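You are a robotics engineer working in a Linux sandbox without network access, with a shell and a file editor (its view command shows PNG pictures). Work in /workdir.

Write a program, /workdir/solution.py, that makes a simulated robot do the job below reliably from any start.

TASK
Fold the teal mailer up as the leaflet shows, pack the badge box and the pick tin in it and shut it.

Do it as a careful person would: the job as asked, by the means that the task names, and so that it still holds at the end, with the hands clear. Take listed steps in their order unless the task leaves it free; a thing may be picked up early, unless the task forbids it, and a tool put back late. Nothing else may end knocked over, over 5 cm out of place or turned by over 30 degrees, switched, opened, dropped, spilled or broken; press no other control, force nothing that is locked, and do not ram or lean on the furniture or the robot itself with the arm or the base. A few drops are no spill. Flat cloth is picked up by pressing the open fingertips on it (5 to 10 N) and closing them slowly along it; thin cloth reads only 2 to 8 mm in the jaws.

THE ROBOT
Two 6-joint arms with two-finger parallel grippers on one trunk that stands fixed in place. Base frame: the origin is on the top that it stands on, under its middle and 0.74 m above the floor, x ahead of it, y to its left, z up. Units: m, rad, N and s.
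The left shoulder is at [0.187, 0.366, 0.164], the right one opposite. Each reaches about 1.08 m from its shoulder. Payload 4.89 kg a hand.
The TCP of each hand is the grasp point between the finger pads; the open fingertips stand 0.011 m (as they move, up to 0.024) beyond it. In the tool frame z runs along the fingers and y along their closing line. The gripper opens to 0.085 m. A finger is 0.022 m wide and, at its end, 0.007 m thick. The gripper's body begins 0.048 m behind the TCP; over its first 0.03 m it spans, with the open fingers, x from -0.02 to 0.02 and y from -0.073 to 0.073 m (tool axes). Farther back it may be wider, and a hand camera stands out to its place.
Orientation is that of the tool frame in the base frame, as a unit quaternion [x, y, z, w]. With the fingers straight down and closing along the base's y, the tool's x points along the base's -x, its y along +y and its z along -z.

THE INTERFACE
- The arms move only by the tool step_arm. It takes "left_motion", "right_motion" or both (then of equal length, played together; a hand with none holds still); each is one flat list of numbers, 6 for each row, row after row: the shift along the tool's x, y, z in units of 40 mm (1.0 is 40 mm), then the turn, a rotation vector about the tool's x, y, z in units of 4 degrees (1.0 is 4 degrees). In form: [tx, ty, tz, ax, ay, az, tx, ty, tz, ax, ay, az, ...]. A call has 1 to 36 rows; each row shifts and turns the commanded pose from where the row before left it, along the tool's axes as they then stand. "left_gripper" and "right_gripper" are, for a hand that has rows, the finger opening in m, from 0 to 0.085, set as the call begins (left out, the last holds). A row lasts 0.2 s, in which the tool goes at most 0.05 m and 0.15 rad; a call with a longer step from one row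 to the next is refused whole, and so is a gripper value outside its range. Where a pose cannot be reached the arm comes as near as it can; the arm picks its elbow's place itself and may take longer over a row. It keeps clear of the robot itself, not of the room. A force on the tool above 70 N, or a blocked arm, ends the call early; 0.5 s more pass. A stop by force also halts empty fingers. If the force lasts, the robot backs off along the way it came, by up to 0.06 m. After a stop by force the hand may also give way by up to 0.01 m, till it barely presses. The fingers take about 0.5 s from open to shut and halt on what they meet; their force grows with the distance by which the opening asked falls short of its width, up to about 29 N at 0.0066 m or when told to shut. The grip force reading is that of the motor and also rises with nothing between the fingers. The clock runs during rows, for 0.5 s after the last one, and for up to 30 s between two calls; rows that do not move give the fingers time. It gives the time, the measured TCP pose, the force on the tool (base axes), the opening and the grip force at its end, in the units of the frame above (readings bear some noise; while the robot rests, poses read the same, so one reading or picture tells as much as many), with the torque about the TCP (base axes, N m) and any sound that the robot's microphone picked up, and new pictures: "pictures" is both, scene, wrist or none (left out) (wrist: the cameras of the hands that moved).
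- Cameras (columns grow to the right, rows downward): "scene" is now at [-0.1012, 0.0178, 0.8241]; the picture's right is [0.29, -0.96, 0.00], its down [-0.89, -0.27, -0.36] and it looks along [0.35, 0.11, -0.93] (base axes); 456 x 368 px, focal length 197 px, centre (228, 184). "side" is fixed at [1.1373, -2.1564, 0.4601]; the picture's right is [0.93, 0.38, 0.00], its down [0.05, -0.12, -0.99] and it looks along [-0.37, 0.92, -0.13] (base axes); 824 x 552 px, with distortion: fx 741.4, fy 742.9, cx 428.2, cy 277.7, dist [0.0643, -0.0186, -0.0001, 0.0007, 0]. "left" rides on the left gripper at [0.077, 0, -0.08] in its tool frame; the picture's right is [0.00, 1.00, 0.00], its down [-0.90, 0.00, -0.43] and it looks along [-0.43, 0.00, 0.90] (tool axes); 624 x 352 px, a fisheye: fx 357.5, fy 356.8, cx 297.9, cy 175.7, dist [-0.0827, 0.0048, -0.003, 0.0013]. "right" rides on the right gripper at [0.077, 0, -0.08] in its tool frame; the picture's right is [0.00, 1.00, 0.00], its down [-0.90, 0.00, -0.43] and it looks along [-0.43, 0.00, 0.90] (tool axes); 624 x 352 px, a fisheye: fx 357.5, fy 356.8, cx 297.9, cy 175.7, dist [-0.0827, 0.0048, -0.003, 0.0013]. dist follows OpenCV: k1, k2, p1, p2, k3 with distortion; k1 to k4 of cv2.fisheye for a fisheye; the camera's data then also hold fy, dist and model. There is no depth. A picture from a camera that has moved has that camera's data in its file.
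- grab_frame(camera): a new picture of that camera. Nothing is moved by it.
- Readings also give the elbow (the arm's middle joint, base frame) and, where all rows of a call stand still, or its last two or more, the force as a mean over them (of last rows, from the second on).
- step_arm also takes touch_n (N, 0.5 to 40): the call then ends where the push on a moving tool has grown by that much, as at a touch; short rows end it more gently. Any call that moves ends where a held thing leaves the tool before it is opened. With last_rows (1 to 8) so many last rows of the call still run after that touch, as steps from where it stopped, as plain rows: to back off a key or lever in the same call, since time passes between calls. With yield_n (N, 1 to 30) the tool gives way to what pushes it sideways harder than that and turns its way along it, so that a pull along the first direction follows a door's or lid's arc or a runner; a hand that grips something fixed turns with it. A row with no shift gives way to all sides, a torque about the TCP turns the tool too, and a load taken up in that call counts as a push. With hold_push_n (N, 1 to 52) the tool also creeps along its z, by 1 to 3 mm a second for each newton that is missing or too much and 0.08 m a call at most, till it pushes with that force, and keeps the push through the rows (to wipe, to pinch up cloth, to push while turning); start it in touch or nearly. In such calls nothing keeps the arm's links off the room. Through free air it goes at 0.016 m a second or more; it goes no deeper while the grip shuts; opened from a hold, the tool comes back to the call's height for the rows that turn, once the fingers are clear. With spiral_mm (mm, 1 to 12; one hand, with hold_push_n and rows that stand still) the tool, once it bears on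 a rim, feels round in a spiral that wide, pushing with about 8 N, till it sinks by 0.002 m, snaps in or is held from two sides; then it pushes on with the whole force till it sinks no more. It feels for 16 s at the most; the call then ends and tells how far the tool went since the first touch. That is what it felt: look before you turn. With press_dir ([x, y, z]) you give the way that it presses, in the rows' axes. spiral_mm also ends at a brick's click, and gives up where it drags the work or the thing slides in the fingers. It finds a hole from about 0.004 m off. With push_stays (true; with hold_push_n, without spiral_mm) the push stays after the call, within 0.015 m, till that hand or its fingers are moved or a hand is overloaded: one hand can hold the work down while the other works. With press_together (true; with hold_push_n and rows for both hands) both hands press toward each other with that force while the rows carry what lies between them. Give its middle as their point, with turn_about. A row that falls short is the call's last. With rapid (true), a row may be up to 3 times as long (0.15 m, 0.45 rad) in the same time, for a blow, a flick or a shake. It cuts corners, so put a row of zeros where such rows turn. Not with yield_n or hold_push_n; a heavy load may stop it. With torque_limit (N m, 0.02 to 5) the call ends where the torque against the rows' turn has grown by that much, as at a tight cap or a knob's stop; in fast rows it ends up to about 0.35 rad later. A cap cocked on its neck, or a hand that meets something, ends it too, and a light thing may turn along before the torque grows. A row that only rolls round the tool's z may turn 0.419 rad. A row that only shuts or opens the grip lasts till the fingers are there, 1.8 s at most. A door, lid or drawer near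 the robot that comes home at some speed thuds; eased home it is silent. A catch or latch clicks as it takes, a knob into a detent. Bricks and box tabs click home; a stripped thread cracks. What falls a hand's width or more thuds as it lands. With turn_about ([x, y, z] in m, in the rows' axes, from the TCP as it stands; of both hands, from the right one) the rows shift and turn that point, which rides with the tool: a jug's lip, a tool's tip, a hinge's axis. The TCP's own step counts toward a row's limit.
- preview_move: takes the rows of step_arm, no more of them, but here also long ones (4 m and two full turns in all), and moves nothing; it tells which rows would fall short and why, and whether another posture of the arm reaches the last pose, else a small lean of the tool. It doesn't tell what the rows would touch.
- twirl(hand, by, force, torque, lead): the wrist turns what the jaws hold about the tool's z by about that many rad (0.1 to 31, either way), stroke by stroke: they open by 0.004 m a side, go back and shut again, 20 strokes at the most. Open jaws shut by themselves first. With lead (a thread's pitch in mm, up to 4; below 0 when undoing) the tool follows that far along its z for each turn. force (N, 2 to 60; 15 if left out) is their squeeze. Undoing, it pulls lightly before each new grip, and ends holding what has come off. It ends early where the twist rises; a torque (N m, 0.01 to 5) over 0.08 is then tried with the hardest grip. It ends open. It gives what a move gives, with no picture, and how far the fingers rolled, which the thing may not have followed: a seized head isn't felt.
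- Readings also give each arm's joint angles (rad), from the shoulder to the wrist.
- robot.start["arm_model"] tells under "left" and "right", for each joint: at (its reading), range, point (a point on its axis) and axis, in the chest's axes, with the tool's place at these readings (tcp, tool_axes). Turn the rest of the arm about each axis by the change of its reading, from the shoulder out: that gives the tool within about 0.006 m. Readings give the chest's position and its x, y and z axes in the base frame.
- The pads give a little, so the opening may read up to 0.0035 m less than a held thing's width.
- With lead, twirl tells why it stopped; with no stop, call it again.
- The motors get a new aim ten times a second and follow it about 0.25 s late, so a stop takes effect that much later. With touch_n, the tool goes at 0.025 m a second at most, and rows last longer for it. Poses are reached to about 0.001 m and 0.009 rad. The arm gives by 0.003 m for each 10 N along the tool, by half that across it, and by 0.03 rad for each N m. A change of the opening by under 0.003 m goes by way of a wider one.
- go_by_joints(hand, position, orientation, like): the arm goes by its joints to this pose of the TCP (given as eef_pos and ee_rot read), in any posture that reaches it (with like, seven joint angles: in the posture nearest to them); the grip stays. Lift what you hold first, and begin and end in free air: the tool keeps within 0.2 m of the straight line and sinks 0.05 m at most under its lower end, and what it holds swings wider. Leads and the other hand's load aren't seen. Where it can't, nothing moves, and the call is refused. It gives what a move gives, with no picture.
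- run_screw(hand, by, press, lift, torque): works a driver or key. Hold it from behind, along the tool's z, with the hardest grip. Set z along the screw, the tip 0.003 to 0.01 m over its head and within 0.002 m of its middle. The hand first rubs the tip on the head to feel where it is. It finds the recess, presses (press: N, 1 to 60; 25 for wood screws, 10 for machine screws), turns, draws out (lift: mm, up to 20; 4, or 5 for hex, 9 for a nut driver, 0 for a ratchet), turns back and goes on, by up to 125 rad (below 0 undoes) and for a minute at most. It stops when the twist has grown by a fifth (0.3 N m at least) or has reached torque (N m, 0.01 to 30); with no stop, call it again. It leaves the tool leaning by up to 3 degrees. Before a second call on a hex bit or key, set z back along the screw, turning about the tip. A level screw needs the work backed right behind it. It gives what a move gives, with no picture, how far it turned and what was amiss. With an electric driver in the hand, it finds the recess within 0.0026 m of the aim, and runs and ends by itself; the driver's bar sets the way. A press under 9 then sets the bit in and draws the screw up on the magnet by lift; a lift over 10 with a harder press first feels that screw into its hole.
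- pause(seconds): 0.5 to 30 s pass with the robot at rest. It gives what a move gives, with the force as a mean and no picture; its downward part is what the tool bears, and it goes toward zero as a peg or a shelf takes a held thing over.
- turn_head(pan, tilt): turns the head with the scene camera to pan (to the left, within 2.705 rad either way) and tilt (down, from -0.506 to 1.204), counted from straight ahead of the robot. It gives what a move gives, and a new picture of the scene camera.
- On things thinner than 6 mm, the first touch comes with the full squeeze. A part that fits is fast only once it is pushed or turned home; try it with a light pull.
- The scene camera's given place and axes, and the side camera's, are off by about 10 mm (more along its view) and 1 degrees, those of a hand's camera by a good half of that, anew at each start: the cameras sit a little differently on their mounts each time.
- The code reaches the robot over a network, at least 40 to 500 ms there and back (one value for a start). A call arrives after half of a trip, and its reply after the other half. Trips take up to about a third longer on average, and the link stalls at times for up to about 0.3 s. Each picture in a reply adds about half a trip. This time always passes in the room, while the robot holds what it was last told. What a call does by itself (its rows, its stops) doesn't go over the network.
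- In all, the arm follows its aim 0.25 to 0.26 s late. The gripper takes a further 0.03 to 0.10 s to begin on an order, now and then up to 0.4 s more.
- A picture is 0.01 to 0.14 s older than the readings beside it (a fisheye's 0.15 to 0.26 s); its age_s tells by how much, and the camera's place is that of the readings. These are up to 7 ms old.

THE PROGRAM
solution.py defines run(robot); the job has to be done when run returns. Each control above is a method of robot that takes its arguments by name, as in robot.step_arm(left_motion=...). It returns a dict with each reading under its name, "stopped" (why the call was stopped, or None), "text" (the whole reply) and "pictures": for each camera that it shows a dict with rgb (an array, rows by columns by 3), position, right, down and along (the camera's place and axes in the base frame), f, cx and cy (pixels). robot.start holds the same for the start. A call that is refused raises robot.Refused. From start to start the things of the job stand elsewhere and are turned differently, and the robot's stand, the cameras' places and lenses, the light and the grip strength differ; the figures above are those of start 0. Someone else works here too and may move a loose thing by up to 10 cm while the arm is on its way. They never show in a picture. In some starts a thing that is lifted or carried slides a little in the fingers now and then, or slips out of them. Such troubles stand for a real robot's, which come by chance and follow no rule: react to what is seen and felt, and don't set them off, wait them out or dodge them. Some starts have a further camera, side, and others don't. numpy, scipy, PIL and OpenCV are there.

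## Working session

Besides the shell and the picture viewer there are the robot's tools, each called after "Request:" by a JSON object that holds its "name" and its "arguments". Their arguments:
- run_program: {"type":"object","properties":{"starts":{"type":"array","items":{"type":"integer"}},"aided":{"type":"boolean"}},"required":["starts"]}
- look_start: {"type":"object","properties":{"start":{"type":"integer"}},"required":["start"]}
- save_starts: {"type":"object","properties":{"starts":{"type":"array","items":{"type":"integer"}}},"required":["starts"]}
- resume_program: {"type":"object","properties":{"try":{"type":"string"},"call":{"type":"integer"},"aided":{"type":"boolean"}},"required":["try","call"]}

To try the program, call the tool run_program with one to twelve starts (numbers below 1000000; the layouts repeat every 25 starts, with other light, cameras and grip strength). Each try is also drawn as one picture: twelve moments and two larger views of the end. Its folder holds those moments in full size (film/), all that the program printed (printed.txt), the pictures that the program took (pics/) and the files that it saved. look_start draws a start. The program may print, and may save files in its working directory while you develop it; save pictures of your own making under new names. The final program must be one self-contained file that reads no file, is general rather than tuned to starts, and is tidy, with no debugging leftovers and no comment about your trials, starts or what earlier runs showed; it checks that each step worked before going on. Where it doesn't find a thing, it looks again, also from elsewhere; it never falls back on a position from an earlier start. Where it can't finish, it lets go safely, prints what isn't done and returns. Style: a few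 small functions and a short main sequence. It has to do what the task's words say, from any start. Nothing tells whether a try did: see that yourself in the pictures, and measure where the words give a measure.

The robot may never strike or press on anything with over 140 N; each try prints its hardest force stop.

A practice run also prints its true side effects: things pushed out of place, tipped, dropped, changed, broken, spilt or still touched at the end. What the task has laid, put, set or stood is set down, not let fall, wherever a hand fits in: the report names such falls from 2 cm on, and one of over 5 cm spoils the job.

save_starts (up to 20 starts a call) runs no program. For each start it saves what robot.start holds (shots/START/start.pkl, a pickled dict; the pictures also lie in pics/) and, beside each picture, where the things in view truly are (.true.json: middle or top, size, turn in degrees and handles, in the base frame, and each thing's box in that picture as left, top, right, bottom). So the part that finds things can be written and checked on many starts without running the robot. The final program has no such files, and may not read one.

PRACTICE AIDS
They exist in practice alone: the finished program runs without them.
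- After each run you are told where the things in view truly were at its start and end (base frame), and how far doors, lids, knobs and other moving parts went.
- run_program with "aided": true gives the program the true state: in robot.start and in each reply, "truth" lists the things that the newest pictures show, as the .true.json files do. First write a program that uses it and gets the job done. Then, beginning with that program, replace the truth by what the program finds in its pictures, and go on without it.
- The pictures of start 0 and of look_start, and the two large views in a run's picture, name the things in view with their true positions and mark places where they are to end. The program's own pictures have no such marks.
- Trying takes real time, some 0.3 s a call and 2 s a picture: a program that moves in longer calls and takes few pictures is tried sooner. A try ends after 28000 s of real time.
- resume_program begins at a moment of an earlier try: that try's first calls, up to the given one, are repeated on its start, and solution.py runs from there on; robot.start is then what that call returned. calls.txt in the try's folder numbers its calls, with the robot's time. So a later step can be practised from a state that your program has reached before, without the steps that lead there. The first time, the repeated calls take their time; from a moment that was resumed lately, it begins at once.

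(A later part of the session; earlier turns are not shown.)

```bash
cd /workdir; cat model.py moves.py
```

```text
def mirrored(half):
    return half + [(-x, y) for x, y in reversed(half)]


def arc(x, y, radius, first, last):
    return [(x + radius * np.cos(a), y + radius * np.sin(a)) for a in np.radians(np.linspace(first, last, 5))]


def blank():
    """The flat mailer in mm. For each panel: its parent, a point of its crease, its direction, its outline."""
    panels = {
        "base": (None, None, None, mirrored([(83, -52.5), (83, 52.5)])),
        "front": ("base", (0, -52.5), (0, -1), mirrored(arc(0, -111, 11, 90, 0) + [(80.5, -111), (80.5, -52.5)])),
        "back": ("base", (0, 52.5), (0, 1), mirrored([(80.5, 52.5), (80.5, 111.5)])),
        "lid": ("back", (0, 111.5), (0, 1), mirrored([(72.5, 111.5), (72.5, 213.5)])),
        "tuck": ("lid", (0, 213.5), (0, 1), mirrored([(67.5, 213.5)] + arc(47.5, 246, 20, 0, 90))),
    }
    ear = [(79.5, 55.5), (124, 55.5), (128, 59.5), (128, 92.5), (103, 107), (79.5, 108.5)]
    tab = [(206.5, 17.5), (209.5, 19), (209.5, 36), (206.5, 37.5), (206.5, 46.5)]
    sides = {
        "front ear": ("front", 79.5, [(x, -y) for x, y in ear]),
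        "back ear": ("back", 79.5, ear),
        "wing": ("lid", 72.4, [(72.4, 114), (84.4, 116.5), (99.4, 126.5), (112.4, 141.5), (122, 157.5),
                               (122, 189.5), (72.4, 205.5)]),
        "outer": ("base", 83, [(83, -53.5), (142.5, -53.5), (142.5, 53.5), (83, 53.5)]),
        "top": ("outer", 142.5, [(142.5, -53.5), (149, -53.5), (149, 53.5), (142.5, 53.5)]),
        "inner": ("top", 149, [(149, -50)] + [(x, -y) for x, y in tab[::-1]] + tab + [(149, 50)]),
    }
    for side, mark in ((1, "+"), (-1, "-")):
        for name, (parent, x, outline) in sides.items():
            parent += mark if parent in sides else ""
            panels[name + mark] = (parent, (side * x, 0), (side, 0), [(side * a, b) for a, b in outline])
    return panels


PANELS = blank()
CREASES = [name for name in PANELS if name != "base"]


def turned(axis, degrees):
    return cv2.Rodrigues(np.multiply(axis, np.radians(degrees)))[0]


def placed(angles):
    """For each panel, the rotation and shift that take its flat mid-plane to its folded place (mm)."""
    out = {"base": (np.eye(3), 1.5 * UP)}
    for name in CREASES:
        parent, point, (dx, dy), _ = PANELS[name]
        R, t = out[parent]
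        fold, point = turned((dy, -dx, 0), angles.get(name, 0.0)), np.array([*point, 0.0])
        out[name] = R @ fold, t + R @ (point - fold @ point)
    return out


class Frame:
    """Where something lies on the table; its own points are in mm."""

    def __init__(self, x, y, yaw):
        self.origin, self.yaw = np.array([x, y, 0.0]), yaw
        self.R = turned(UP, yaw)

    def point(self, p):
        return self.origin + np.asarray(p, float) @ self.R.T / 1000

    def local(self, p):
        return (p - self.origin) @ self.R * 1000


def surface(angles, names=PANELS):
    """Points spread over panels of the folded mailer (mm)."""
    points, places = [], placed(angles)
    for name in names:
        R, t = places[name]
        outline = np.array(PANELS[name][3], np.float32)
        low, high = outline.min(0), outline.max(0)
        grid = itertools.product(*(np.linspace(a, b, int((b - a) / 22) + 2) for a, b in zip(low, high)))
        flat = [p for p in grid if cv2.pointPolygonTest(outline, p, True) > -4]
        points.append(np.array(flat) @ R[:, :2].T + t)
    return np.vstack(points)
X, Y = np.eye(3)[:2]
WALL = ("outer", "top", "inner")
HOVER = 40


class Stroke:
    """Poses of the fingertips' middle in the mailer's frame (mm), their opening, and how to go there."""

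    def __init__(self, poses, gap=0, **how):
        self.poses, self.gap, self.how = [(np.asarray(p, float), R) for p, R in poses], gap / 1000, how
        p, R = (np.array(v) for v in zip(*self.poses))
        self.tcp = p / 1000 - R[:, :, 2] * reach(self.gap), R

    def way(self, frame):
        p, R = self.tcp
        return list(zip(frame.point(p * 1000), frame.R @ R))

    def start(self, frame):
        return self.way(frame)[0], self.gap


def attitude(camera, lean=(0, 0, 0)):
    """Tool axes: fingers down with the camera toward a direction, then the wrist leaned by a vector of degrees."""
    return turned(np.cross(UP, lean), 1) @ np.column_stack([camera, np.cross(camera, UP), -UP])


def heading(u, degrees, v=UP):
    return u * np.cos(np.radians(degrees)) + v * np.sin(np.radians(degrees))


def on(panel, angles, flat):
    """Where a point of the flat blank comes to lie."""
    R, t = placed(angles)[panel]
    return R @ flat + t


def mark(side):
    return "+" if side > 0 else "-"


class Finger:
    """The shut fingers at work on a flap: out points to its free edge, tilt leans them along its crease."""

    def __init__(self, out, camera, tilt=0):
        self.out, self.upright = out, attitude(camera, np.cross(UP, out) * tilt)
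        self.half = np.abs(out @ self.upright[:, :2]) @ [11, 6.5]
        self.rise = np.abs(self.upright[2, :2]) @ [11, 6.5]

    def at(self, point, lean=0.0, gap=0.0):
        """The pose that has the leading edge of the fingertips at a point, but not below the table."""
        turn = turned(np.cross(UP, self.out), lean)
        point = np.maximum(point, [-999, -999, 2 * self.half * np.sin(np.radians(lean)) + 0.2])
        return point + turn @ ((self.half + gap / 2) * self.out + self.rise * UP), turn @ self.upright

    def behind(self, edge, slope, lean, depth=17):
        """The pose that bears on a flap from behind, given its free edge and its slope."""
        return self.at(edge - depth * heading(self.out, max(slope, 90 - lean)), lean)

    def meet(self, edge):
        """Feel for the cut edge of a flat flap and press on it."""
        pose = lambda out, z: (self.at(edge + out * self.out)[0] + z * UP, self.upright)
        return [Stroke([pose(6, z) for z in (70, 12, 3)], step=0.03, settle=True),
                Stroke([pose(6, 0.6)], step=0.003, settle=True),
                Stroke([pose(5.5, -0.7), pose(4.5, -0.7)], step=0.003),
                Stroke([pose(-5, -0.7)], step=0.0007, touch_n=3, feel=True),
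                self.pressing([self.at(edge)] * 5)]

    def pressing(self, poses):
        return Stroke(poses, hold_push_n=16, press_dir=-self.out, relative=True)

    def pry(self, edge, rise):
        """Lift a flat flap by its cut edge until it stays off the table."""
        out = self.out
        return self.meet(edge(0)) + [
            self.pressing([self.at(edge(a) + heading(out, a + 90)) for a in range(0, rise + 1, 3)]),
            Stroke([self.at(edge(rise) + 12 * heading(out, rise)), self.at(edge(0) + 12 * out + 35 * UP)], step=0.02)]

    def scoop(self, edge, lean):
        """Come down beside a lifted edge."""
        return Stroke([self.at(edge * [1, 1, 0] + d * self.out + z * UP, lean) for d, z in ((16, 40), (8, 3))],
                      step=0.02, settle=True)


def ramp(value, *corners):
    return float(np.interp(value, corners[::2], corners[1::2]))


def hold_strokes(p, R, column):
    """Hold the mailer down with the shut fingertips at a point.

    A loaded arm gives away from its column, which would tip a box; the push leans against that.
    """
    push = unit(0.22 * unit((column - p) * [1, 1, 0]) - 0.07 * np.sign(p[0]) * X - UP)
    above = p + 4 * push / push[2]
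    return [Stroke([(p - HOVER * R[:, 2], R), (p - 14 * R[:, 2], R), (above, R)], step=0.03, settle=True),
            Stroke([(above, R)] * 5, hold_push_n=42, push_stays=True, press_dir=push)]


def flatten(finger, pose):
    """Bear on a wall that is folded over, so that its crease takes a set."""
    return Stroke([pose] * 6, hold_push_n=12, press_dir=unit(-0.6 * finger.out - UP), push_stays=True, dwell=8)


def flap_strokes(panel, x, camera, tilt, flat):
    """Pry up the front wall or the tuck, get behind it and fold it over."""
    out, tip, peak = (-Y, -111, 140) if panel == "front" else (Y, 266, 100)
    finger = Finger(out, camera, tilt)
    edge = lambda a: on(panel, {panel: a}, [x, tip, -1.5])
    lean = lambda a: ramp(a, 25, 1, 85, 22, 130, 22, 160, 5) if panel == "front" else 1
    behind = lambda a: finger.behind(edge(a), a, lean(a), ramp(a, 12, 11, 40, 17, 80, 17, 120, 8))
    return finger.pry(edge, 48) * flat + [
        finger.scoop(edge(0), 1),
        Stroke([behind(a) for a in np.arange(12, 71, 8)], touch_n=18),
        Stroke([behind(a) for a in np.linspace(80, peak, 7)]),
        *[flatten(finger, behind(peak))] * (panel == "front"),
        Stroke([behind(a) for a in np.linspace(peak - 15, peak / 2, 5)]
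               + [finger.at(edge(peak / 2) + 15 * out + 30 * UP, lean(peak / 2))], step=0.02, settle=True)]


def back_strokes(facing, tilt, flat):
    """Pinch the raised tuck, by it lift the lid and the back wall like a page, then fold them over from behind."""
    finger = Finger(Y, facing * X, tilt)
    beside = lambda y, z: ((0, y, z + finger.rise), finger.upright)

    def grip(back, along=0):
        root = on("lid", {"back": back, "lid": ramp(back, 0, 0, 8, 10)}, [0, 213.5, 0])
        return root + UP * (3 + finger.rise + along), finger.upright

    def behind(back, y=248, away=0):
        panel = "tuck" if y > 213.5 else "lid" if y > 111.5 else "back"
        return finger.at(on(panel, {"back": back, "lid": 6, "tuck": 12}, [0, y, -1.5]) + away)

    over = [behind(a) for a in range(30, 121, 10)] + [behind(124, 210), behind(130, 160), behind(136, 106)]
    return [Stroke([beside(232, z) for z in (85, 20, 8)], 56, step=0.03, settle=True),
            Stroke([beside(232, 8), beside(221, 4.5)], 38, touch_n=20),
            Stroke([beside(221, 4.5), beside(213.5, 4.5)], 20, touch_n=20),
            Stroke([grip(0)] * 3, 0),
            Stroke([grip(a) for a in (*range(0, 101, 5), 100, 100, 100, 85, 70, 55)], 0),
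            Stroke([grip(55), grip(55), grip(55, 75)], 40, step=0.03)] * flat + [
            Stroke([behind(30, away=110 * UP + 20 * Y), behind(30, away=20 * Y)] + over, step=0.03),
            flatten(finger, over[-1]),
            Stroke(over[:2:-1] + [behind(60, away=50 * UP)], step=0.03, settle=True)]


def sweep_strokes(root, side, inward, first, peak, camera, outward, forward, widest=37, **how):
    """Sweep an ear or a wing round its upright crease with the shut fingers.

    Starting on a wider radius keeps the fingers from dragging the panel that bears the crease along.
    """
    def pose(a, height=0):
        lean = side * X * ramp(a, 45, outward, 110, outward / 3) + inward * ramp(a, 20, 0, 90, forward * 0.8, 170, forward)
        R, push = attitude(camera, lean), heading(side * X, a + 90, inward)
        half = 11 * abs(push @ R[:, 0]) + 7.5 * abs(push @ R[:, 1]) + 1.5
        return root + ramp(a, 20, widest, 90, 37) * heading(side * X, a, inward) - half * push - height * R[:, 2], R

    return [Stroke([pose(first - 38, 70), pose(first - 38)], touch_n=15),
            Stroke([pose(a) for a in np.linspace(first - 38, peak, 19)] + [pose(peak)] * 2, step=0.012, **how),
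            Stroke([pose(a) for a in np.linspace(peak, 75, 5)] + [pose(75, 70)], step=0.02)]


def square_strokes(side, facing, angles):
    """Nudge the back wall, by the top of the tuck, and the front wall upright."""
    R, F = attitude(facing * side * X), attitude(facing * side * X, -20 * Y)
    top = lambda back, z=0: (on("tuck", angles | {"back": back}, [side * 45, 246, 0]) + 8 * Y + z * UP, R)
    front = lambda y, z: ((side * 60, y, z), F)
    return [Stroke([top(58, 65), top(58), top(75), top(99), top(99), top(75), top(75, 55)], step=0.02),
            Stroke([((side * 60, -90, 250), F), front(-95, 90), front(-92, 45), front(-74, 45)], step=0.03),
            Stroke([front(-61, 45)], step=0.003),
            Stroke([front(-85, 45), front(-90, 95)], step=0.02)]


def wall_strokes(side, facing, flat):
    """Pry up a side wall, raise it, and crease its top over with the shut fingers."""
    out, creases = side * X, [name + mark(side) for name in WALL]
    finger = Finger(out, facing * out, -8 * side)
    spot = lambda x, *a: on(creases[2 * (x > 149)], dict(zip(creases, a)), [side * x, 0, -1.5])
    behind = lambda lean, *a: finger.behind(spot(206.5, *a), sum(a), lean)
    toe = lambda x, z, lean=0: finger.at(x * out + z * UP, lean)
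    return finger.pry(lambda a: spot(206.5, 0, min(15, a / 2), max(a - 15, a / 2)), 57) * flat + [
        finger.scoop(spot(206.5), 1),
        Stroke([behind(1, 0, 0, 17), behind(1, 1, 5, 26), behind(10, 5, 8, 32), behind(25, 10, 8, 32)], touch_n=18),
        Stroke([finger.at(spot(147, a), ramp(a, 40, 36, 88, 22)) for a in np.linspace(20, 88, 12)], step=0.015),
        Stroke([toe(76, 77, 20), toe(66, 79, 12), toe(64, 75, 4), toe(66, 68)], touch_n=25),
        Stroke([toe(65, 61), toe(62, 55.2)], step=0.002),
        Stroke([toe(59, 54.2)], step=0.001, dwell=4),
        Stroke([toe(60, 66), toe(95, 130, 10)], step=0.02)]


def lock_strokes(side):
    """Catch the creased side wall between the fingers, squeeze its tabs over their slots and press them home."""
    out = side * X

    def fork(x, z, gap, lean=0, y=36, tilt=47):
        """The pose that has the outer fingertip at x, z."""
        finger = Finger(out, Y, -side * tilt)
        return finger.at(x * out + y * Y + z * UP - (gap + 6.5) * heading(out, -lean), lean, gap)

    wide = lambda x, z, gap=85: fork(x, z, gap, 34, 10, 20)
    return [Stroke([wide(165, 120), wide(150, 28)], 85, step=0.03),
            Stroke([wide(125, 30), wide(102, 42), wide(85, 46)], 85, step=0.01),
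            *[Stroke([wide(85, 46, gap)] * 2, gap) for gap in (66, 48)],
            Stroke([fork(85, 46, 48, 15, 20, 30), fork(85, 42, 48), fork(85, 34, 48)], 48, touch_n=20),
            *[Stroke([fork(85, z, gap)] * 2, gap) for z, gap in ((29, 37), (26, 27), (24, 19), (24, 12))],
            Stroke([fork(85, 24, 10)] * 2, 7),
            Stroke([fork(85, 24, 10)] * 14, 7, hold_push_n=35, press_dir=-UP, relative=True),
            Stroke([fork(85, z, 10) for z in (22, 22, 85)], 26, step=0.02)]


def bend_strokes(angles, x, facing, peak):
    """Pinch the tuck on the upright lid and turn it forward about its crease."""
    root = on("lid", angles | {"lid": 0}, [x, 213.5, 0])
    pose = lambda a, d=22: (root + d * heading(UP, a, -Y), attitude(facing * X, -a * Y))
    return [Stroke([pose(0, 85), pose(0)], 70, step=0.03),
            Stroke([pose(0)] * 3, 0),
            Stroke([pose(a) for a in np.linspace(0, peak, 16)], 0, dwell=5),
            Stroke([pose(a) for a in np.linspace(peak, 55, 7)], 0),
            Stroke([pose(55), pose(55), pose(55, 75)], 40, step=0.03)]


def shut_strokes(angles, facing):
    """Straddle the tuck and the lid, lead the tuck in behind the front wall and press the lid down."""
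    outside = lambda lid, tuck, y: on("tuck" if y > 213.5 else "lid", angles | {"lid": lid, "tuck": tuck}, [0, y, -1.5])

    def pose(tip, gap, lean=0):
        """The pose that has the front fingertip at a point, or for a gap below zero the back one."""
        return tip + gap / 2 * heading(Y, lean), attitude(facing * X, -lean * Y)

    def fork(lid, lean, gap=34, tuck=112):
        rise = np.radians(180 - angles["back"] - lid + lean)
        depth = gap / (1 / np.tan(rise) + 1 / np.tan(np.radians(tuck) - rise))
        return pose(outside(lid, 0, 215.7 - depth / np.sin(rise)), -gap, lean)

    lid, tuck = angles["lid"], angles["tuck"]
    above = lambda z: pose(outside(lid, tuck, 245) + z * UP, 50)
    down = [pose(outside(*a, 245), 50) for a in np.linspace((lid, tuck), (8, 105), 6)]
    back = lambda lid, gap, lean=0, y=185: pose(outside(lid, 0, y), -gap, lean)
    last = 160 - angles["back"]
    return [Stroke([above(55), above(12)] + down, 50, step=0.008),
            Stroke([fork(a, ramp(a, 36, 0, last, 32)) for a in np.linspace(9, last, 14)], 34, step=0.008, touch_n=15),
            Stroke([back(last + 2, 34, 25), back(last + 4, 34, 12), back(last + 7, 34), back(last + 11, 34, 0, 200)], 34),
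            Stroke([back(last + 13, 64)] * 2, 64),
            Stroke([back(last + 30, 64)], 64, touch_n=12, feel=None, dwell=10),
            Stroke([back(last + 10, 64), (back(last, 64)[0] + 50 * UP, back(last, 64)[1])], 64, step=0.015)]


def key_poses(plan):
    """Enough TCP poses and openings of some strokes to tell whether an arm can make them."""
    p, R, gap = (np.concatenate(v) for v in zip(*((*s.tcp, [s.gap] * len(s.poses)) for s in plan)))
    keep = [0]
        if np.linalg.norm(p[i] - p[keep[-1]]) + 0.15 * np.abs(R[i] - R[keep[-1]]).max() > 0.025 or i == len(p) - 1:
            keep.append(i)
    return p[keep], R[keep], gap[keep]


class Move:
    """One piece of work: ways for one hand to do it, and spots where the other may hold the mailer down."""

    def __init__(self, plans, spots=(), angles=None, later=(), margin=0.004, rests=()):
        raised = lambda shapes: np.array([p for shape in shapes for p in surface(shape) if p[2] > 8]).reshape(-1, 3)
        self.plans, self.holds, self.rests = plans, None, [(0, 0, 0), *spots, *rests]
        self.keys = [key_poses(plan) for plan in plans]
        self.standing, self.swept = raised([angles or {}]), raised([(angles or {}) | a for a in ({}, *later)])
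        if spots:
            leans = [0 * X] + [heading(X, a, Y) * by for by in (12, 21, 33) for a in range(0, 360, 45)]
            if spots[0][2] > 3:
                leans = [X * np.sign(spots[0][0]) * a + Y * b for a in (0, 12) for b in (0, -17, -33, 17)]
            axes = [attitude(heading(X, a, Y), lean) for lean in leans for a in range(0, 360, 45)]
            holds = Stroke([(spot + UP * (abs(R[2, :2]) @ [11, 6.5]), R) for R in axes for spot in spots])
            card = self.swept[self.swept[:, 2] > spots[0][2] + 5]
            room = clear_of(hand_capsules(*holds.tcp, 0), LINK_RADII[8:], card / 1000)
            self.holds = Stroke([pose for pose, r in zip(holds.poses, room) if r > min(margin, room.max() - 0.002)])

    def cast(self, arms, frame, clutter, hands=HANDS, enough=0.02):
        """The roomiest choice for a place of the mailer: room, working hand, its strokes, the other hand's pose."""
        def postures(arm, q, gap, card):
            links = capsules(arm, q, gap)
            room = np.minimum(freedom(arm, q, links), clear_of(links[:, 2:], LINK_RADII[2:], clutter))
            room = np.minimum(room, clear_of(links[:, 3:8], LINK_RADII[3:8], frame.point(card[card[:, 2] > 70])))
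            return links, np.minimum(room, (links[..., 2].min(-1) - LINK_RADII)[:, BULKY].min(-1))

        joints = lambda arm, p, R: arm.joints(frame.point(p * 1000), frame.R @ R)
        within = lambda arm, q: ((q > arm.range[:, 0] + 0.04) & (q < arm.range[:, 1] - 0.04)).all(-1)
        best, holders = (0.0, None, None, None), {}
        for (plan, (p, R, gap)), hand in itertools.product(zip(self.plans, self.keys), hands):
            q, other = joints(arms[hand], p, R), arms[opposite(hand)]
            if best[0] >= enough or not within(arms[hand], q).all() or np.abs(np.diff(q, axis=0)).max() > np.pi:
                continue
            links, room = postures(arms[hand], q, gap, self.standing)
            if room.min() <= best[0]:
                continue
            if self.holds is None:
                free, pose = idle(other, links)
                best = max(best, (min(free, room.min()), hand, plan, pose), key=lambda choice: choice[0])
                continue
            if hand not in holders:
                q = joints(other, *self.holds.tcp)
                fit = np.flatnonzero(within(other, q))
                holders[hand] = (fit, *postures(other, q[fit], 0, self.swept)) if len(fit) else (fit,) * 3
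            fit, others, free = holders[hand]
            free = np.minimum(free, room.min())
            for pose in np.concatenate([links[i::4] for i in range(4)]):
                fit, others, free = (v[free > best[0]] for v in (fit, others, free))
                if len(fit):
                    free = np.minimum(free, berth(pose, others))
            if len(fit):
                at, axes = (v[fit] for v in self.holds.tcp)
                above = capsules(other, joints(other, at - HOVER * axes[..., 2] / 1000, axes), 0)
                free = np.nan_to_num(np.min([free, berth(links[0], above), berth(links[-1], above)], 0))
            if free.max(initial=0) > best[0]:
                best = (free.max(), hand, plan, self.holds.poses[fit[free.argmax()]])
        return best


def tuck_move(angles):
    styles = itertools.product((Y, -Y), (0, 15, -15))
    plans = [flap_strokes("tuck", 0, *style, angles["tuck"] < 10) for style in styles]
    return Move(plans, [(0, 125, 3), (0, 150, 3)], angles, [{"tuck": 100}], rests=[(0, 175, 0)])


def back_move(angles, side):
    styles = itertools.product((1, -1), (0, 15, -15))
    later = [{"back": a, "lid": 6} for a in range(60, 152, 7)]
    plans = [back_strokes(*style, angles["back"] < 28) for style in styles]
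    return Move(plans, [(side * 137, -20, 3)], angles, later, 0.013)


def front_move(angles, side):
    styles = itertools.product((Y, -Y), (0, -15 * side))
    later = [{"front": a} for a in range(73, 150, 18)]
    plans = [flap_strokes("front", side * 66, *style, angles["front"] < 10) for style in styles]
    return Move(plans, [(side * 105, 25, 3), (side * 120, 20, 3)], angles, later)


def locked(angles, side):
    """Whether a side wall is locked; its creases are then taken as exactly square."""
    return all(angles[name + mark(side)] == 90 for name in WALL)


def square(side):
    """The creases that a locked side wall holds, at their angles."""
    return {name + mark(side): 90 for name in (*WALL, "front ear", "back ear")}


def loose(angles):
    return [name for name in CREASES if not any(name in square(side) for side in (1, -1) if locked(angles, side))]


def unsure(angles, changed=()):
    """The creases whose angles have to be measured: those that have been folded and that nothing holds."""
    held = ["front"] * (locked(angles, 1) and locked(angles, -1))
    folded = [name for name in CREASES if angles[name.partition(" ear")[0]] > 15]
    return [name for name in loose(angles) if name not in held and name in (*changed, *folded, "tuck")]


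def on_wall(side, x=78):
    return [(side * x, y, 62) for y in (-5, -15)]


def ear_move(angles, wall, side):
    lean, cameras = ((42, 36), (-30, 0, 45)) if wall == "back" else ((10, 8), (-45, 0, 45, 90))
    inward, first = -np.array([*PANELS[wall][2], 0.0]), angles.get(f"{wall} ear{mark(side)}", 0)
    root = on(wall, angles, side * 79.5 * X - inward * 72)
    plans = [sweep_strokes(root, side, inward, first, 165, heading(side * X, a, -Y), *lean) for a in cameras]
    yielding = angles | {"back": min(angles["back"], 80)} if wall == "front" else angles
    return Move(plans, [(-side * x, y, 3) for x in (25, 50) for y in (-15, 5)], yielding, [angles])


def wall_move(angles, side):
    outer, top, inner = (angles[name + mark(side)] for name in WALL)
    second, creased, flat = locked(angles, -side), outer > 35 and top + inner > 70, outer + top + inner < 14
    squaring = lambda facing: square_strokes(side, facing, angles) * (not second)
    plans = [(squaring(facing) + wall_strokes(side, facing, flat)) * (not creased) + squaring(facing) + lock_strokes(side)
             for facing in (1, -1)]
    spots = on_wall(-side) if second else [(-side * x, y, 3) for x in (25, 35, 45) for y in (-5, 5)]
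    return Move(plans, spots, angles, [{"back": 97, "front": 97}], 0.004 * second)


def wing_move(angles, side):
    root, first = on("lid", angles, [side * 72.4, 170, 0]), angles.get("wing" + mark(side), 0)
    cameras = [heading(side * X, a, -Y) for a in (-30, 0, 45)]
    plans = [sweep_strokes(root, side, -Y, first, 176, camera, 12, 30, 49, dwell=8, touch_n=7) for camera in cameras]
    return Move(plans, on_wall(-side), angles)


def press_move(angles):
    """Press a lid down whose tuck is already in the box."""
    top = lambda z, camera: ((0, -25, z), attitude(camera))
    return Move([[Stroke([top(150, camera), top(105, camera)], step=0.03),
                  Stroke([top(50, camera)], touch_n=12, feel=None, dwell=10),
                  Stroke([top(120, camera)], step=0.015)] for camera in (X, -X, Y, -Y)])


def reopen_move(angles, side):
    """Push a lid that has sprung back half way upright again, by the edge of its tuck."""
    def strokes(finger):
        at = lambda lid, away=0: finger.at(on("tuck", angles | {"lid": lid}, [0, 266, 0]) - 14 * UP + away)
        return [Stroke([at(angles["lid"], 60 * UP - 18 * Y), at(angles["lid"], -18 * Y)], touch_n=8),
                Stroke([at(a) for a in np.linspace(angles["lid"], -12, 12)], step=0.012, touch_n=8, dwell=5),
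                Stroke([at(15, -10 * Y), at(15, 60 * UP - 10 * Y)], step=0.015)]

    return Move([strokes(Finger(-Y, camera)) for camera in (-side * X, -Y)], on_wall(side, 86), angles, [{"lid": -12}])


def bend_move(angles, side):
    plans = [bend_strokes(angles, -side * 20, -side, peak) for peak in (100, 90)]
    return Move(plans, on_wall(side), angles)


def shut_move(angles, side):
    return Move([shut_strokes(angles, -side)], on_wall(side, 86), angles, [{"lid": a, "tuck": 105} for a in range(10, 91, 10)])


def grip_height(tilt):
    return 4 + 11 * abs(np.sin(np.radians(tilt)))


def pick_move(width, tilt, along=X):
    """Grip an item by the two faces that run along a direction of its frame, the wrist leaning that way by tilt."""
    def strokes(camera):
        grip, low, wide = lambda z: (z * UP, attitude(camera, tilt * camera)), grip_height(tilt), min(width + 22, 85)
        return [Stroke([grip(105)], wide),
                Stroke([grip(35)], wide, step=0.03, settle=True),
                Stroke([grip(low)], wide, touch_n=10),
                Stroke([grip(low)] * 2, width + 8),
                Stroke([grip(low)] * 2, width - 8),
                Stroke([grip(20), grip(90)], width - 8, step=0.02, carry=True)]

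    return Move([strokes(along), strokes(-along)])


def place_move(angles, width, tilt, floor):
    """Lower the item in the hand onto what lies at the height of floor: in the box, or at a frame's origin."""
    def strokes(camera):
        pose = lambda z: (-ramp(z, 80, 7, 130, 25) * Y * (floor > 0) + z * UP, attitude(camera, tilt * camera))
        down = max(floor + grip_height(tilt), 19 * (floor > 0))
        return [Stroke([pose(130), pose(80)], width - 8, step=0.03, settle=True, carry=True),
                Stroke([pose(down + 15), pose(down - 1)], width - 8, touch_n=5, feel=None),
                Stroke([pose(down)] * 2, width + 5),
                Stroke([pose(down + 17), pose(130)], width + 5, step=0.02)]

    return Move([strokes(X), strokes(-X)], (), angles)


def carried(frame, path, pose):
    """A pose that rides with the mailer along a path, in the frame that the mailer has now."""
    return [(frame.local(place.point(pose[0])), frame.R.T @ place.R @ pose[1]) for place in path]


def slide_move(frame, path):
    """Pinch the flat blank between two of its slots and slide it along a path."""
    plans = []
    for side, lean, facing in itertools.product((1, -1), repeat=3):
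        R = attitude(facing * X, 30 * lean * X)
        grip = lambda z: (np.array([side * 76.8 + 0.9 * lean, 0, z]) - 11 * lean * facing * R[:, 0], R)
        way = carried(frame, path, grip(1))
        plans.append([Stroke([grip(60), grip(14), grip(6)], 48, step=0.03, settle=True),
                      Stroke([grip(1)], 48, step=0.003),
                      Stroke([grip(1)] * 3, 28),
                      Stroke(way, 28, step=0.02, turn=0.09, carry=True),
                      Stroke(way[-1:] * 2 + carried(frame, path[-1:], grip(60)), 42, step=0.03)])
    return Move(plans)


def shift_move(frame, path, angles):
    """Pinch a finished side wall, or else the front wall, and slide the box along a path."""
    spots = [(np.array([side * 79.7, -15, 42]), Y) for side in (1, -1) if locked(angles, side)]
    spots = spots or [(on("front", angles, [side * 28, -95, 0]), X) for side in (1, -1)]
    plans = []
    for (spot, along), facing in itertools.product(spots, (1, -1)):
        grip = lambda z: (spot + z * UP, attitude(facing * along))
        way = carried(frame, path, grip(0))
        plans.append([Stroke([grip(70), grip(0)], 36, step=0.03),
                      Stroke([grip(0)] * 3, 0),
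                      Stroke(way, 0, step=0.02, turn=0.09, carry=True),
                      Stroke(way[-1:] * 2 + carried(frame, path[-1:], grip(70)), 30, step=0.03)])
    return Move(plans)


def between(a, b, turn):
    """Places on the way from one place of the mailer to another, turning by so many degrees."""
    return [Frame(*(a.origin + t * (b.origin - a.origin))[:2], a.yaw + t * turn) for t in np.linspace(0, 1, 17)]
```

```bash
cd /workdir; cat job.py
```

```text
OWN_LINKS = [i for i in range(len(LINK_RADII)) if i not in (7, 8, 12)]
SURVEY = [((0.58, 0.25), 180), ((0.22, 0.12), 30), ((0.22, 0.45), 0), ((0.50, 0.55), 120), ((0.05, 0.20), -20)]
ASTRAY = np.arange(-0.132, 0.133, 0.012), np.arange(-40, 41, 5)
TRIES = {"slide": 14, "pack": 8}


class Lookout(Rig):
    """The robot, and what its hand cameras have shown of the mailer and of the things around it."""

    def __init__(self, robot):
        super().__init__(robot)
        self.fix, self.table, self.shape, self.items = np.zeros(12), None, None, {}

    def obstacles(self, but=None):
        """Points on the mailer and on everything else, but for one item."""
        clutter = self.table.clutter({name: frame for name, frame in self.items.items() if name != but})
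        return np.vstack([clutter, self.shape.frame.point(surface(self.shape.angles))])

    def view(self, hand):
        links = np.vstack([self.links(hand)[OWN_LINKS], self.links(opposite(hand)), POST])
        radii, fix = np.r_[LINK_RADII[OWN_LINKS], LINK_RADII, POST_RADII], self.fix.reshape(2, 6)[HANDS.index(hand)]
        return View(self.robot.grab_frame(camera=hand)["pictures"][hand], fix, links, radii)

    def views(self, hands=HANDS):
        self.pause(0.5)
        return [self.view(hand) for hand in hands]

    def vantage(self, hand, others, target, azimuth, lean, distance):
        """The clear viewpoint nearest to a wanted one: how far off it is, its pose, and the arm's links there."""
        arm, offs = self.arms[hand], np.array(list(itertools.product(range(-180, 180, 15), (0, -15, 15, -30), (0, 0.09))))
        poses = [viewpoint(target, azimuth + a, lean + b, distance + c) for a, b, c in offs]
        q = np.nan_to_num(arm.joints(*map(np.array, zip(*poses))))
        cost = abs(offs) @ [1, 1.2, 200] + 25 * q[:, 0] + 5e3 * np.maximum(0.028 - self.room(hand, q, OPEN, others), 0)
        return cost.min(), poses[cost.argmin()], capsules(arm, q[cost.argmin()], OPEN)

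    def watch(self, *wishes):
        """Pictures by both hands, from as near to two wanted viewpoints as they can get."""
        def choice(first, second, one, two):
            cost, pose, links = self.vantage(first, self.drawn_up(second), *one)
            more, other, _ = self.vantage(second, links, *two)
            return cost + more, {first: (pose, OPEN), second: (other, OPEN)}

        choices = [choice(*hands, *order) for hands in (HANDS, HANDS[::-1]) for order in (wishes, wishes[::-1])]
        for _, goals in sorted(choices, key=lambda choice: choice[0]):
            with suppress(Stuck):
                self.arrange(goals)
                break
        return self.views()

    def watch_from(self, azimuths, target, lean, distance):
        self.things = self.obstacles()
        return self.watch(*((target, azimuth, lean, distance) for azimuth in azimuths))

    def glance(self, hand):
        """Pictures all round a raised wrist, taken without swinging the shoulder into what is not yet seen."""
        arm, views = self.arms[hand], []
        q = arm.joints(*self.aim[hand])
        for wrist, roll in ((65, np.degrees(q[5])), (50, np.copysign(145, q[5])), (50, -np.copysign(145, q[5]))):
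            goal = np.r_[q[0], np.radians([0, 65, wrist, 90, roll])]
            if self.travel(hand, np.linspace(q, goal, 120), posed(arm, goal), OPEN):
                raise Stuck(f"the {hand} arm cannot be raised")
            q, views = goal, views + self.views([hand])
        return views

    def survey(self):
        """Find the table, the leaflet, the flat blank and the items."""
        seen = {hand: self.glance(hand) for hand in HANDS}
        tall, above = Table(*seen.values()).tall, GRID[::5, ::5].reshape(-1, 3) + 0.27 * UP
        away = np.all([np.hypot(*(above - arm.base).T[:2]) > 0.34 for arm in self.arms.values()], 0)
        self.things = np.vstack([tall, above[away]])
        self.fence(tall)
        for number, ((x, y), azimuth) in enumerate(SURVEY):
            views = self.watch(*((np.array([x, side * y, 0]), side * azimuth, -3, 0.62) for side in (1, -1)))
            seen = {hand: seen[hand] + [view] for hand, view in zip(HANDS, views)}
            if number and self.take_stock(seen):
                return
        raise Stuck("the mailer and the two items were not all found")

    def take_stock(self, seen):
        self.table, views = Table(*seen.values()), sum(seen.values(), [])
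        guess = Frame(*self.table.tealest[:2], 0), dict.fromkeys(CREASES, 0)
        self.shape = Shape(*guess).sought(views, np.arange(-0.12, 0.121, 0.015), np.arange(0, 360, 8)).refined(views)
        for name in ITEMS:
            places = (item_in(view, name, self.table, np.array([0.3, 0, 0]), 0.8) for view in views[::-1])
            place = next(filter(None, places), None)
            self.items |= {name: place} if place else {}
        self.table.forget(self.items.values())
        self.fence(self.table.tall)
        return len(self.items) == len(ITEMS) and sum(self.shape.matches(view, 8)[3].sum() for view in views) > 300

    def calibrate(self):
        """Learn how the cameras sit on the hands, from the flat blank seen from all sides."""
        for _ in range(3):
            views = []
            for azimuth, lean, distance in ((45, -10, 0.45), (135, 15, 0.33), (90, -10, 0.33), (0, 15, 0.45)):
                target = self.shape.frame.point((0, 50, 0)) + 0.08 * heading(X, azimuth + np.copysign(75, lean), Y)
                views += self.watch_from((azimuth, azimuth + 180), target, lean, distance)
            self.shape = self.shape.sought(views[-2:], np.arange(-0.12, 0.121, 0.012), np.arange(-40, 41, 5))
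            self.shape = self.shape.refined(views).refined(views, fix=self.fix)
            if all(self.shape.shows_in([view], 0.8) for view in views):
                return self.table.trace_rim()
        raise Stuck("the blank could not be measured")

    def look(self, expected=None, changed=()):
        """Measure how the mailer lies and is folded, given how it should by now and which creases were worked."""
        guesses, views, seen = [self.shape] + [expected] * bool(expected), [], False
        self.shape = guesses[-1]
        for lean, turn, distance in ((26, 0, 0.45), (12, 50, 0.48), (26, -50, 0.42)):
            frame, angles = self.shape.frame, self.shape.angles
            target = frame.point((surface(angles).mean(0) + surface(angles, changed or PANELS).mean(0)) / 2)
            views = views * seen + self.watch_from(frame.yaw + turn - np.array([133, 47]), target, lean, distance)
            seen = self.measure(views, guesses, changed)
            if seen and all(self.shape.evidence(views, name) > 10 for name in changed[:1] if name != "back"):
                break
        if not seen:
            raise Stuck("the mailer could not be measured")
        self.items |= {name: place for name, last in self.items.items() for view in views
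                       if (place := item_in(view, name, self.table, last.origin, 0.18))}

    def measure(self, views, guesses, changed):
        """Fit guesses to the views; if they fit badly, allow that the mailer was moved, then that its lid was bent."""
        best = None
        for moved, creases in ((False, changed), (True, changed), (True, list(dict.fromkeys([*changed, "back", "lid", "tuck"])))):
            starts = [guess.sought(views, *ASTRAY) if moved else guess for guess in guesses]
            shape = max((start.fitted(views, creases) for start in starts), key=lambda shape: shape.score(views))
            if best is None or shape.score(views) > best.score(views) + 10:
                best = shape
            if best.shows_in(views, 0.78):
                break
        if best.shows_in(views, 0.65):
            self.shape = best
        return self.shape is best

    def search(self, name, centre):
        """Where an item lies near a point, looked for from straight above; or None."""
        for azimuth, distance, radius in ((90, 0.42, 0.2), (0, 0.55, 0.35), (45, 0.65, 0.7)):
            for view in self.watch_from((azimuth, azimuth + 180), centre * [1, 1, 0], -15, distance):
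                place = item_in(view, name, self.table, centre, radius)
                if place:
                    return place
        return None


class Job(Lookout):
    """Folds, packs and shuts the mailer, step by step from what the cameras show."""

    def __init__(self, robot):
        super().__init__(robot)
        self.done, self.setbacks, self.packed, self.tabs = [], [], [], {1: 0, -1: 0}

    def play(self, hand, stroke, frame):
        how, way = dict(stroke.how), stroke.way(frame)
        settle, feel, dwell, carry, relative = (how.pop(key, False) for key in ("settle", "feel", "dwell", "carry", "relative"))
        if relative:
            self.aim[hand] = way[0]
        if "press_dir" in how:
            how["press_dir"] = (how["press_dir"] @ stroke.poses[0][1]).tolist()
        for _ in range(4):
            why = self.follow(hand, way, stroke.gap, **how)
            if carry or "held thing" not in (why or ""):
                break
            way = way[np.argmin([np.linalg.norm(p - self.aim[hand][0]) for p, _ in way]):]
        if feel is not None and feel != bool(why):
            raise Stuck(f"the {hand} hand stopped: {why}" if why else f"the {hand} hand felt nothing")
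        if relative and np.linalg.norm(self.pose(hand)[0] - way[-1][0]) > 0.015:
            raise Stuck(f"the {hand} hand slid off the card")
        if settle:
            self.settle(hand)
        if dwell:
            self.pause(dwell)

    def hover(self, goals):
        self.arrange(goals)
        for hand in goals:
            self.settle(hand)

    def steady(self, views):
        return self.shape.stays_in(views)

    def perform(self, move):
        """Carry out a move on the mailer, with the other hand holding it down or waiting aside."""
        frame, self.things = self.shape.frame, self.obstacles()
        _, hand, plan, pose = move.cast(self.arms, frame, self.table.clutter(self.items))
        other = opposite(hand)
        hold = move.holds and hold_strokes(*pose, frame.local(self.arms[other].base))
        self.hover({hand: plan[0].start(frame), other: hold[0].start(frame) if hold else (pose, self.gap[other])})
        if not self.steady(self.views([hand, other] if hold else [hand])):
            raise Stuck("the mailer has been moved")
        for stroke in hold or ():
            self.play(other, stroke, frame)
        for stroke in plan:
            if hold and self.pose(other)[0][2] < hold[-1].way(frame)[-1][0][2] - 0.013:
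                raise Stuck(f"the {other} hand has lost its hold on the mailer")
            self.play(hand, stroke, frame)
        if hold:
            self.follow(other, hold[0].way(frame)[:1], step=0.03)
            self.aim[other] = self.pose(other)

    def recover(self, why):
        """Set down what is carried, let go and lift both hands clear."""
        print("Breaking off:", why)
        if self.laden and self.holds(self.laden):
            p, R = self.aim[self.laden]
            self.follow(self.laden, [(p * [1, 1, 0] + 0.018 * UP, R)], touch_n=5)
        self.laden = None
        self.setbacks += self.done[-1:]
        for hand in sorted(HANDS, key=lambda hand: np.linalg.norm(self.force(hand)) > 30):
            self.aim[hand] = p, R = self.pose(hand)
            if self.last[hand + "_finger_gap"] > self.gap[hand] + 0.0012:
                self.wait(hand, 3, min(self.last[hand + "_finger_gap"] + 0.016, OPEN))
            if p[2] < 0.3:
                self.follow(hand, [(p + UP * np.clip(0.16 - p[2], 0.03, 0.09), R)], step=0.015)

    def reach_for(self, name, move, hand):
        """Hover over an item until it lies where the hand expects it. Returns the strokes that pick it up."""
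        for _ in range(4):
            place, self.things = self.items[name], self.obstacles(name)
            plan = move.cast(self.arms, place, self.things, [hand])[2]
            if plan is None:
                break
            self.hover({hand: plan[0].start(place)})
            seen = item_in(*self.views([hand]), name, self.table, place.origin, 0.1) or self.search(name, place.origin)
            if seen is None:
                break
            self.items[name] = Frame(*seen.origin[:2], place.yaw + (seen.yaw - place.yaw + 90) % 180 - 90)
            if np.linalg.norm(seen.origin - place.origin) < 0.02:
                if np.linalg.norm(self.aim[hand][0] - plan[0].start(place)[0][0]) > 0.005:
                    self.hover({hand: plan[0].start(self.items[name])})
                return plan
        raise Stuck(f"the {name} is not where the hand can pick it up")

    def holds(self, hand):
        return 0.002 < self.last[hand + "_finger_gap"] - self.gap[hand] < 0.013

    def carry(self, name, hand, pick, put, goal):
        """Pick an item up and set it down at a goal."""
        for stroke in self.reach_for(name, pick, hand):
            self.laden = hand if "carry" in stroke.how else None
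            self.play(hand, stroke, self.items[name])
        plan = put.cast(self.arms, goal, self.table.tall, [hand])[2]
        if self.holds(hand):
            self.hover({hand: plan[0].start(goal)})
        if not self.holds(hand):
            raise Stuck(f"the {name} has slipped out of the fingers")
        for stroke in plan:
            self.play(hand, stroke, goal)
        self.laden = None

    def pack(self, planner):
        """Take the next item toward the box, and see where it then lies."""
        name, floor = min(self.items), 3 + sum(ITEMS[name][2] for name in self.packed)
        hand, pick, put, goal = planner.transfer(name, floor, self.random)
        try:
            self.carry(name, hand, pick, put, goal)
            place = item_in(*self.views([hand]), name, self.table, goal.origin, 0.1, floor * (goal is planner.frame))
        except Stuck as why:
            place = self.recover(why)
        place = place or self.search(name, self.aim[hand][0]) or self.search(name, self.items[name].origin)
        if place is None:
            raise Stuck(f"the {name} cannot be found")
        self.items[name] = place
        self.look()
        if (abs(self.shape.frame.local(self.items[name].origin)[:2]) < [50, 32]).all():
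            self.packed.append(name)
            del self.items[name]

    def work(self, move, goal, gives):
        """Carry out a move that should take the mailer to a goal or fold it, and see what came of it."""
        clicks, setbacks = self.clicks, len(self.setbacks)
        try:
            self.perform(move)
        except Stuck as why:
            self.recover(why)
        for side in (1, -1):
            if "top" + mark(side) in gives:
                looked_square = sum(self.shape.angles[name + mark(side)] for name in WALL) > 255
                self.tabs[side] += self.clicks - clicks + (looked_square and len(self.setbacks) == setbacks)
                if self.tabs[side] < 2:
                    gives = {name + mark(side): angle for name, angle in zip(WALL, (86, 41, 66))}
        angles = self.shape.angles | gives
        self.look(Shape(goal, angles), [name for name in gives if name in loose(angles) and gives[name] > 15])

    def doubt(self, crease, most):
        """Take a flap that is hard to see, and may have been dragged along, to be folded no further than so much."""
        self.shape = Shape(self.shape.frame, self.shape.angles | {crease: min(self.shape.angles[crease], most)})

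    def advance(self):
        """Do the next step, or slide the mailer to where it can be done."""
        frame = self.shape.frame
        planner = Planner(self.arms, self.table, self.items, frame, self.shape.angles)
        steps = planner.prospects(frame, 0.0015)
        step, trip = next(iter(steps), None), None
        stalled = any(self.setbacks.count(name) > 1 for name in steps)
        if not steps or stalled or list(steps) == ["tuck"] and not self.done:
            trip, self.setbacks = planner.relocation(self.random, 0.6 if stalled else 0.2), []
        if not trip and not steps:
            raise Stuck("there is no place for the mailer where the arms can work on it")
        step = "slide" if trip else step
        if self.done.count(step) >= TRIES.get(step, 6):
            raise Stuck(f"the step '{step}' does not succeed")
        self.done.append(step)
        if trip:
            self.work(*trip, {})
        elif step == "pack":
            self.pack(planner)
        else:
            self.work(steps[step][0], frame, RECIPES[step][1])
        ear = "front ear" + step[-1]
        if step[:-1] in ("back ear", "wall") and ear in loose(self.shape.angles):
            self.doubt(ear, 70)

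    def run(self):
        try:
            self.survey()
            self.calibrate()
            while pending(self.shape.angles, self.items):
                self.advance()
            print("The mailer is folded, packed and shut.")
        except (Stuck, self.robot.Refused) as why:
            self.recover(why)
            print("Not done:", ", ".join(pending(self.shape.angles, self.items)) if self.shape else "all", "and what follows.")
```

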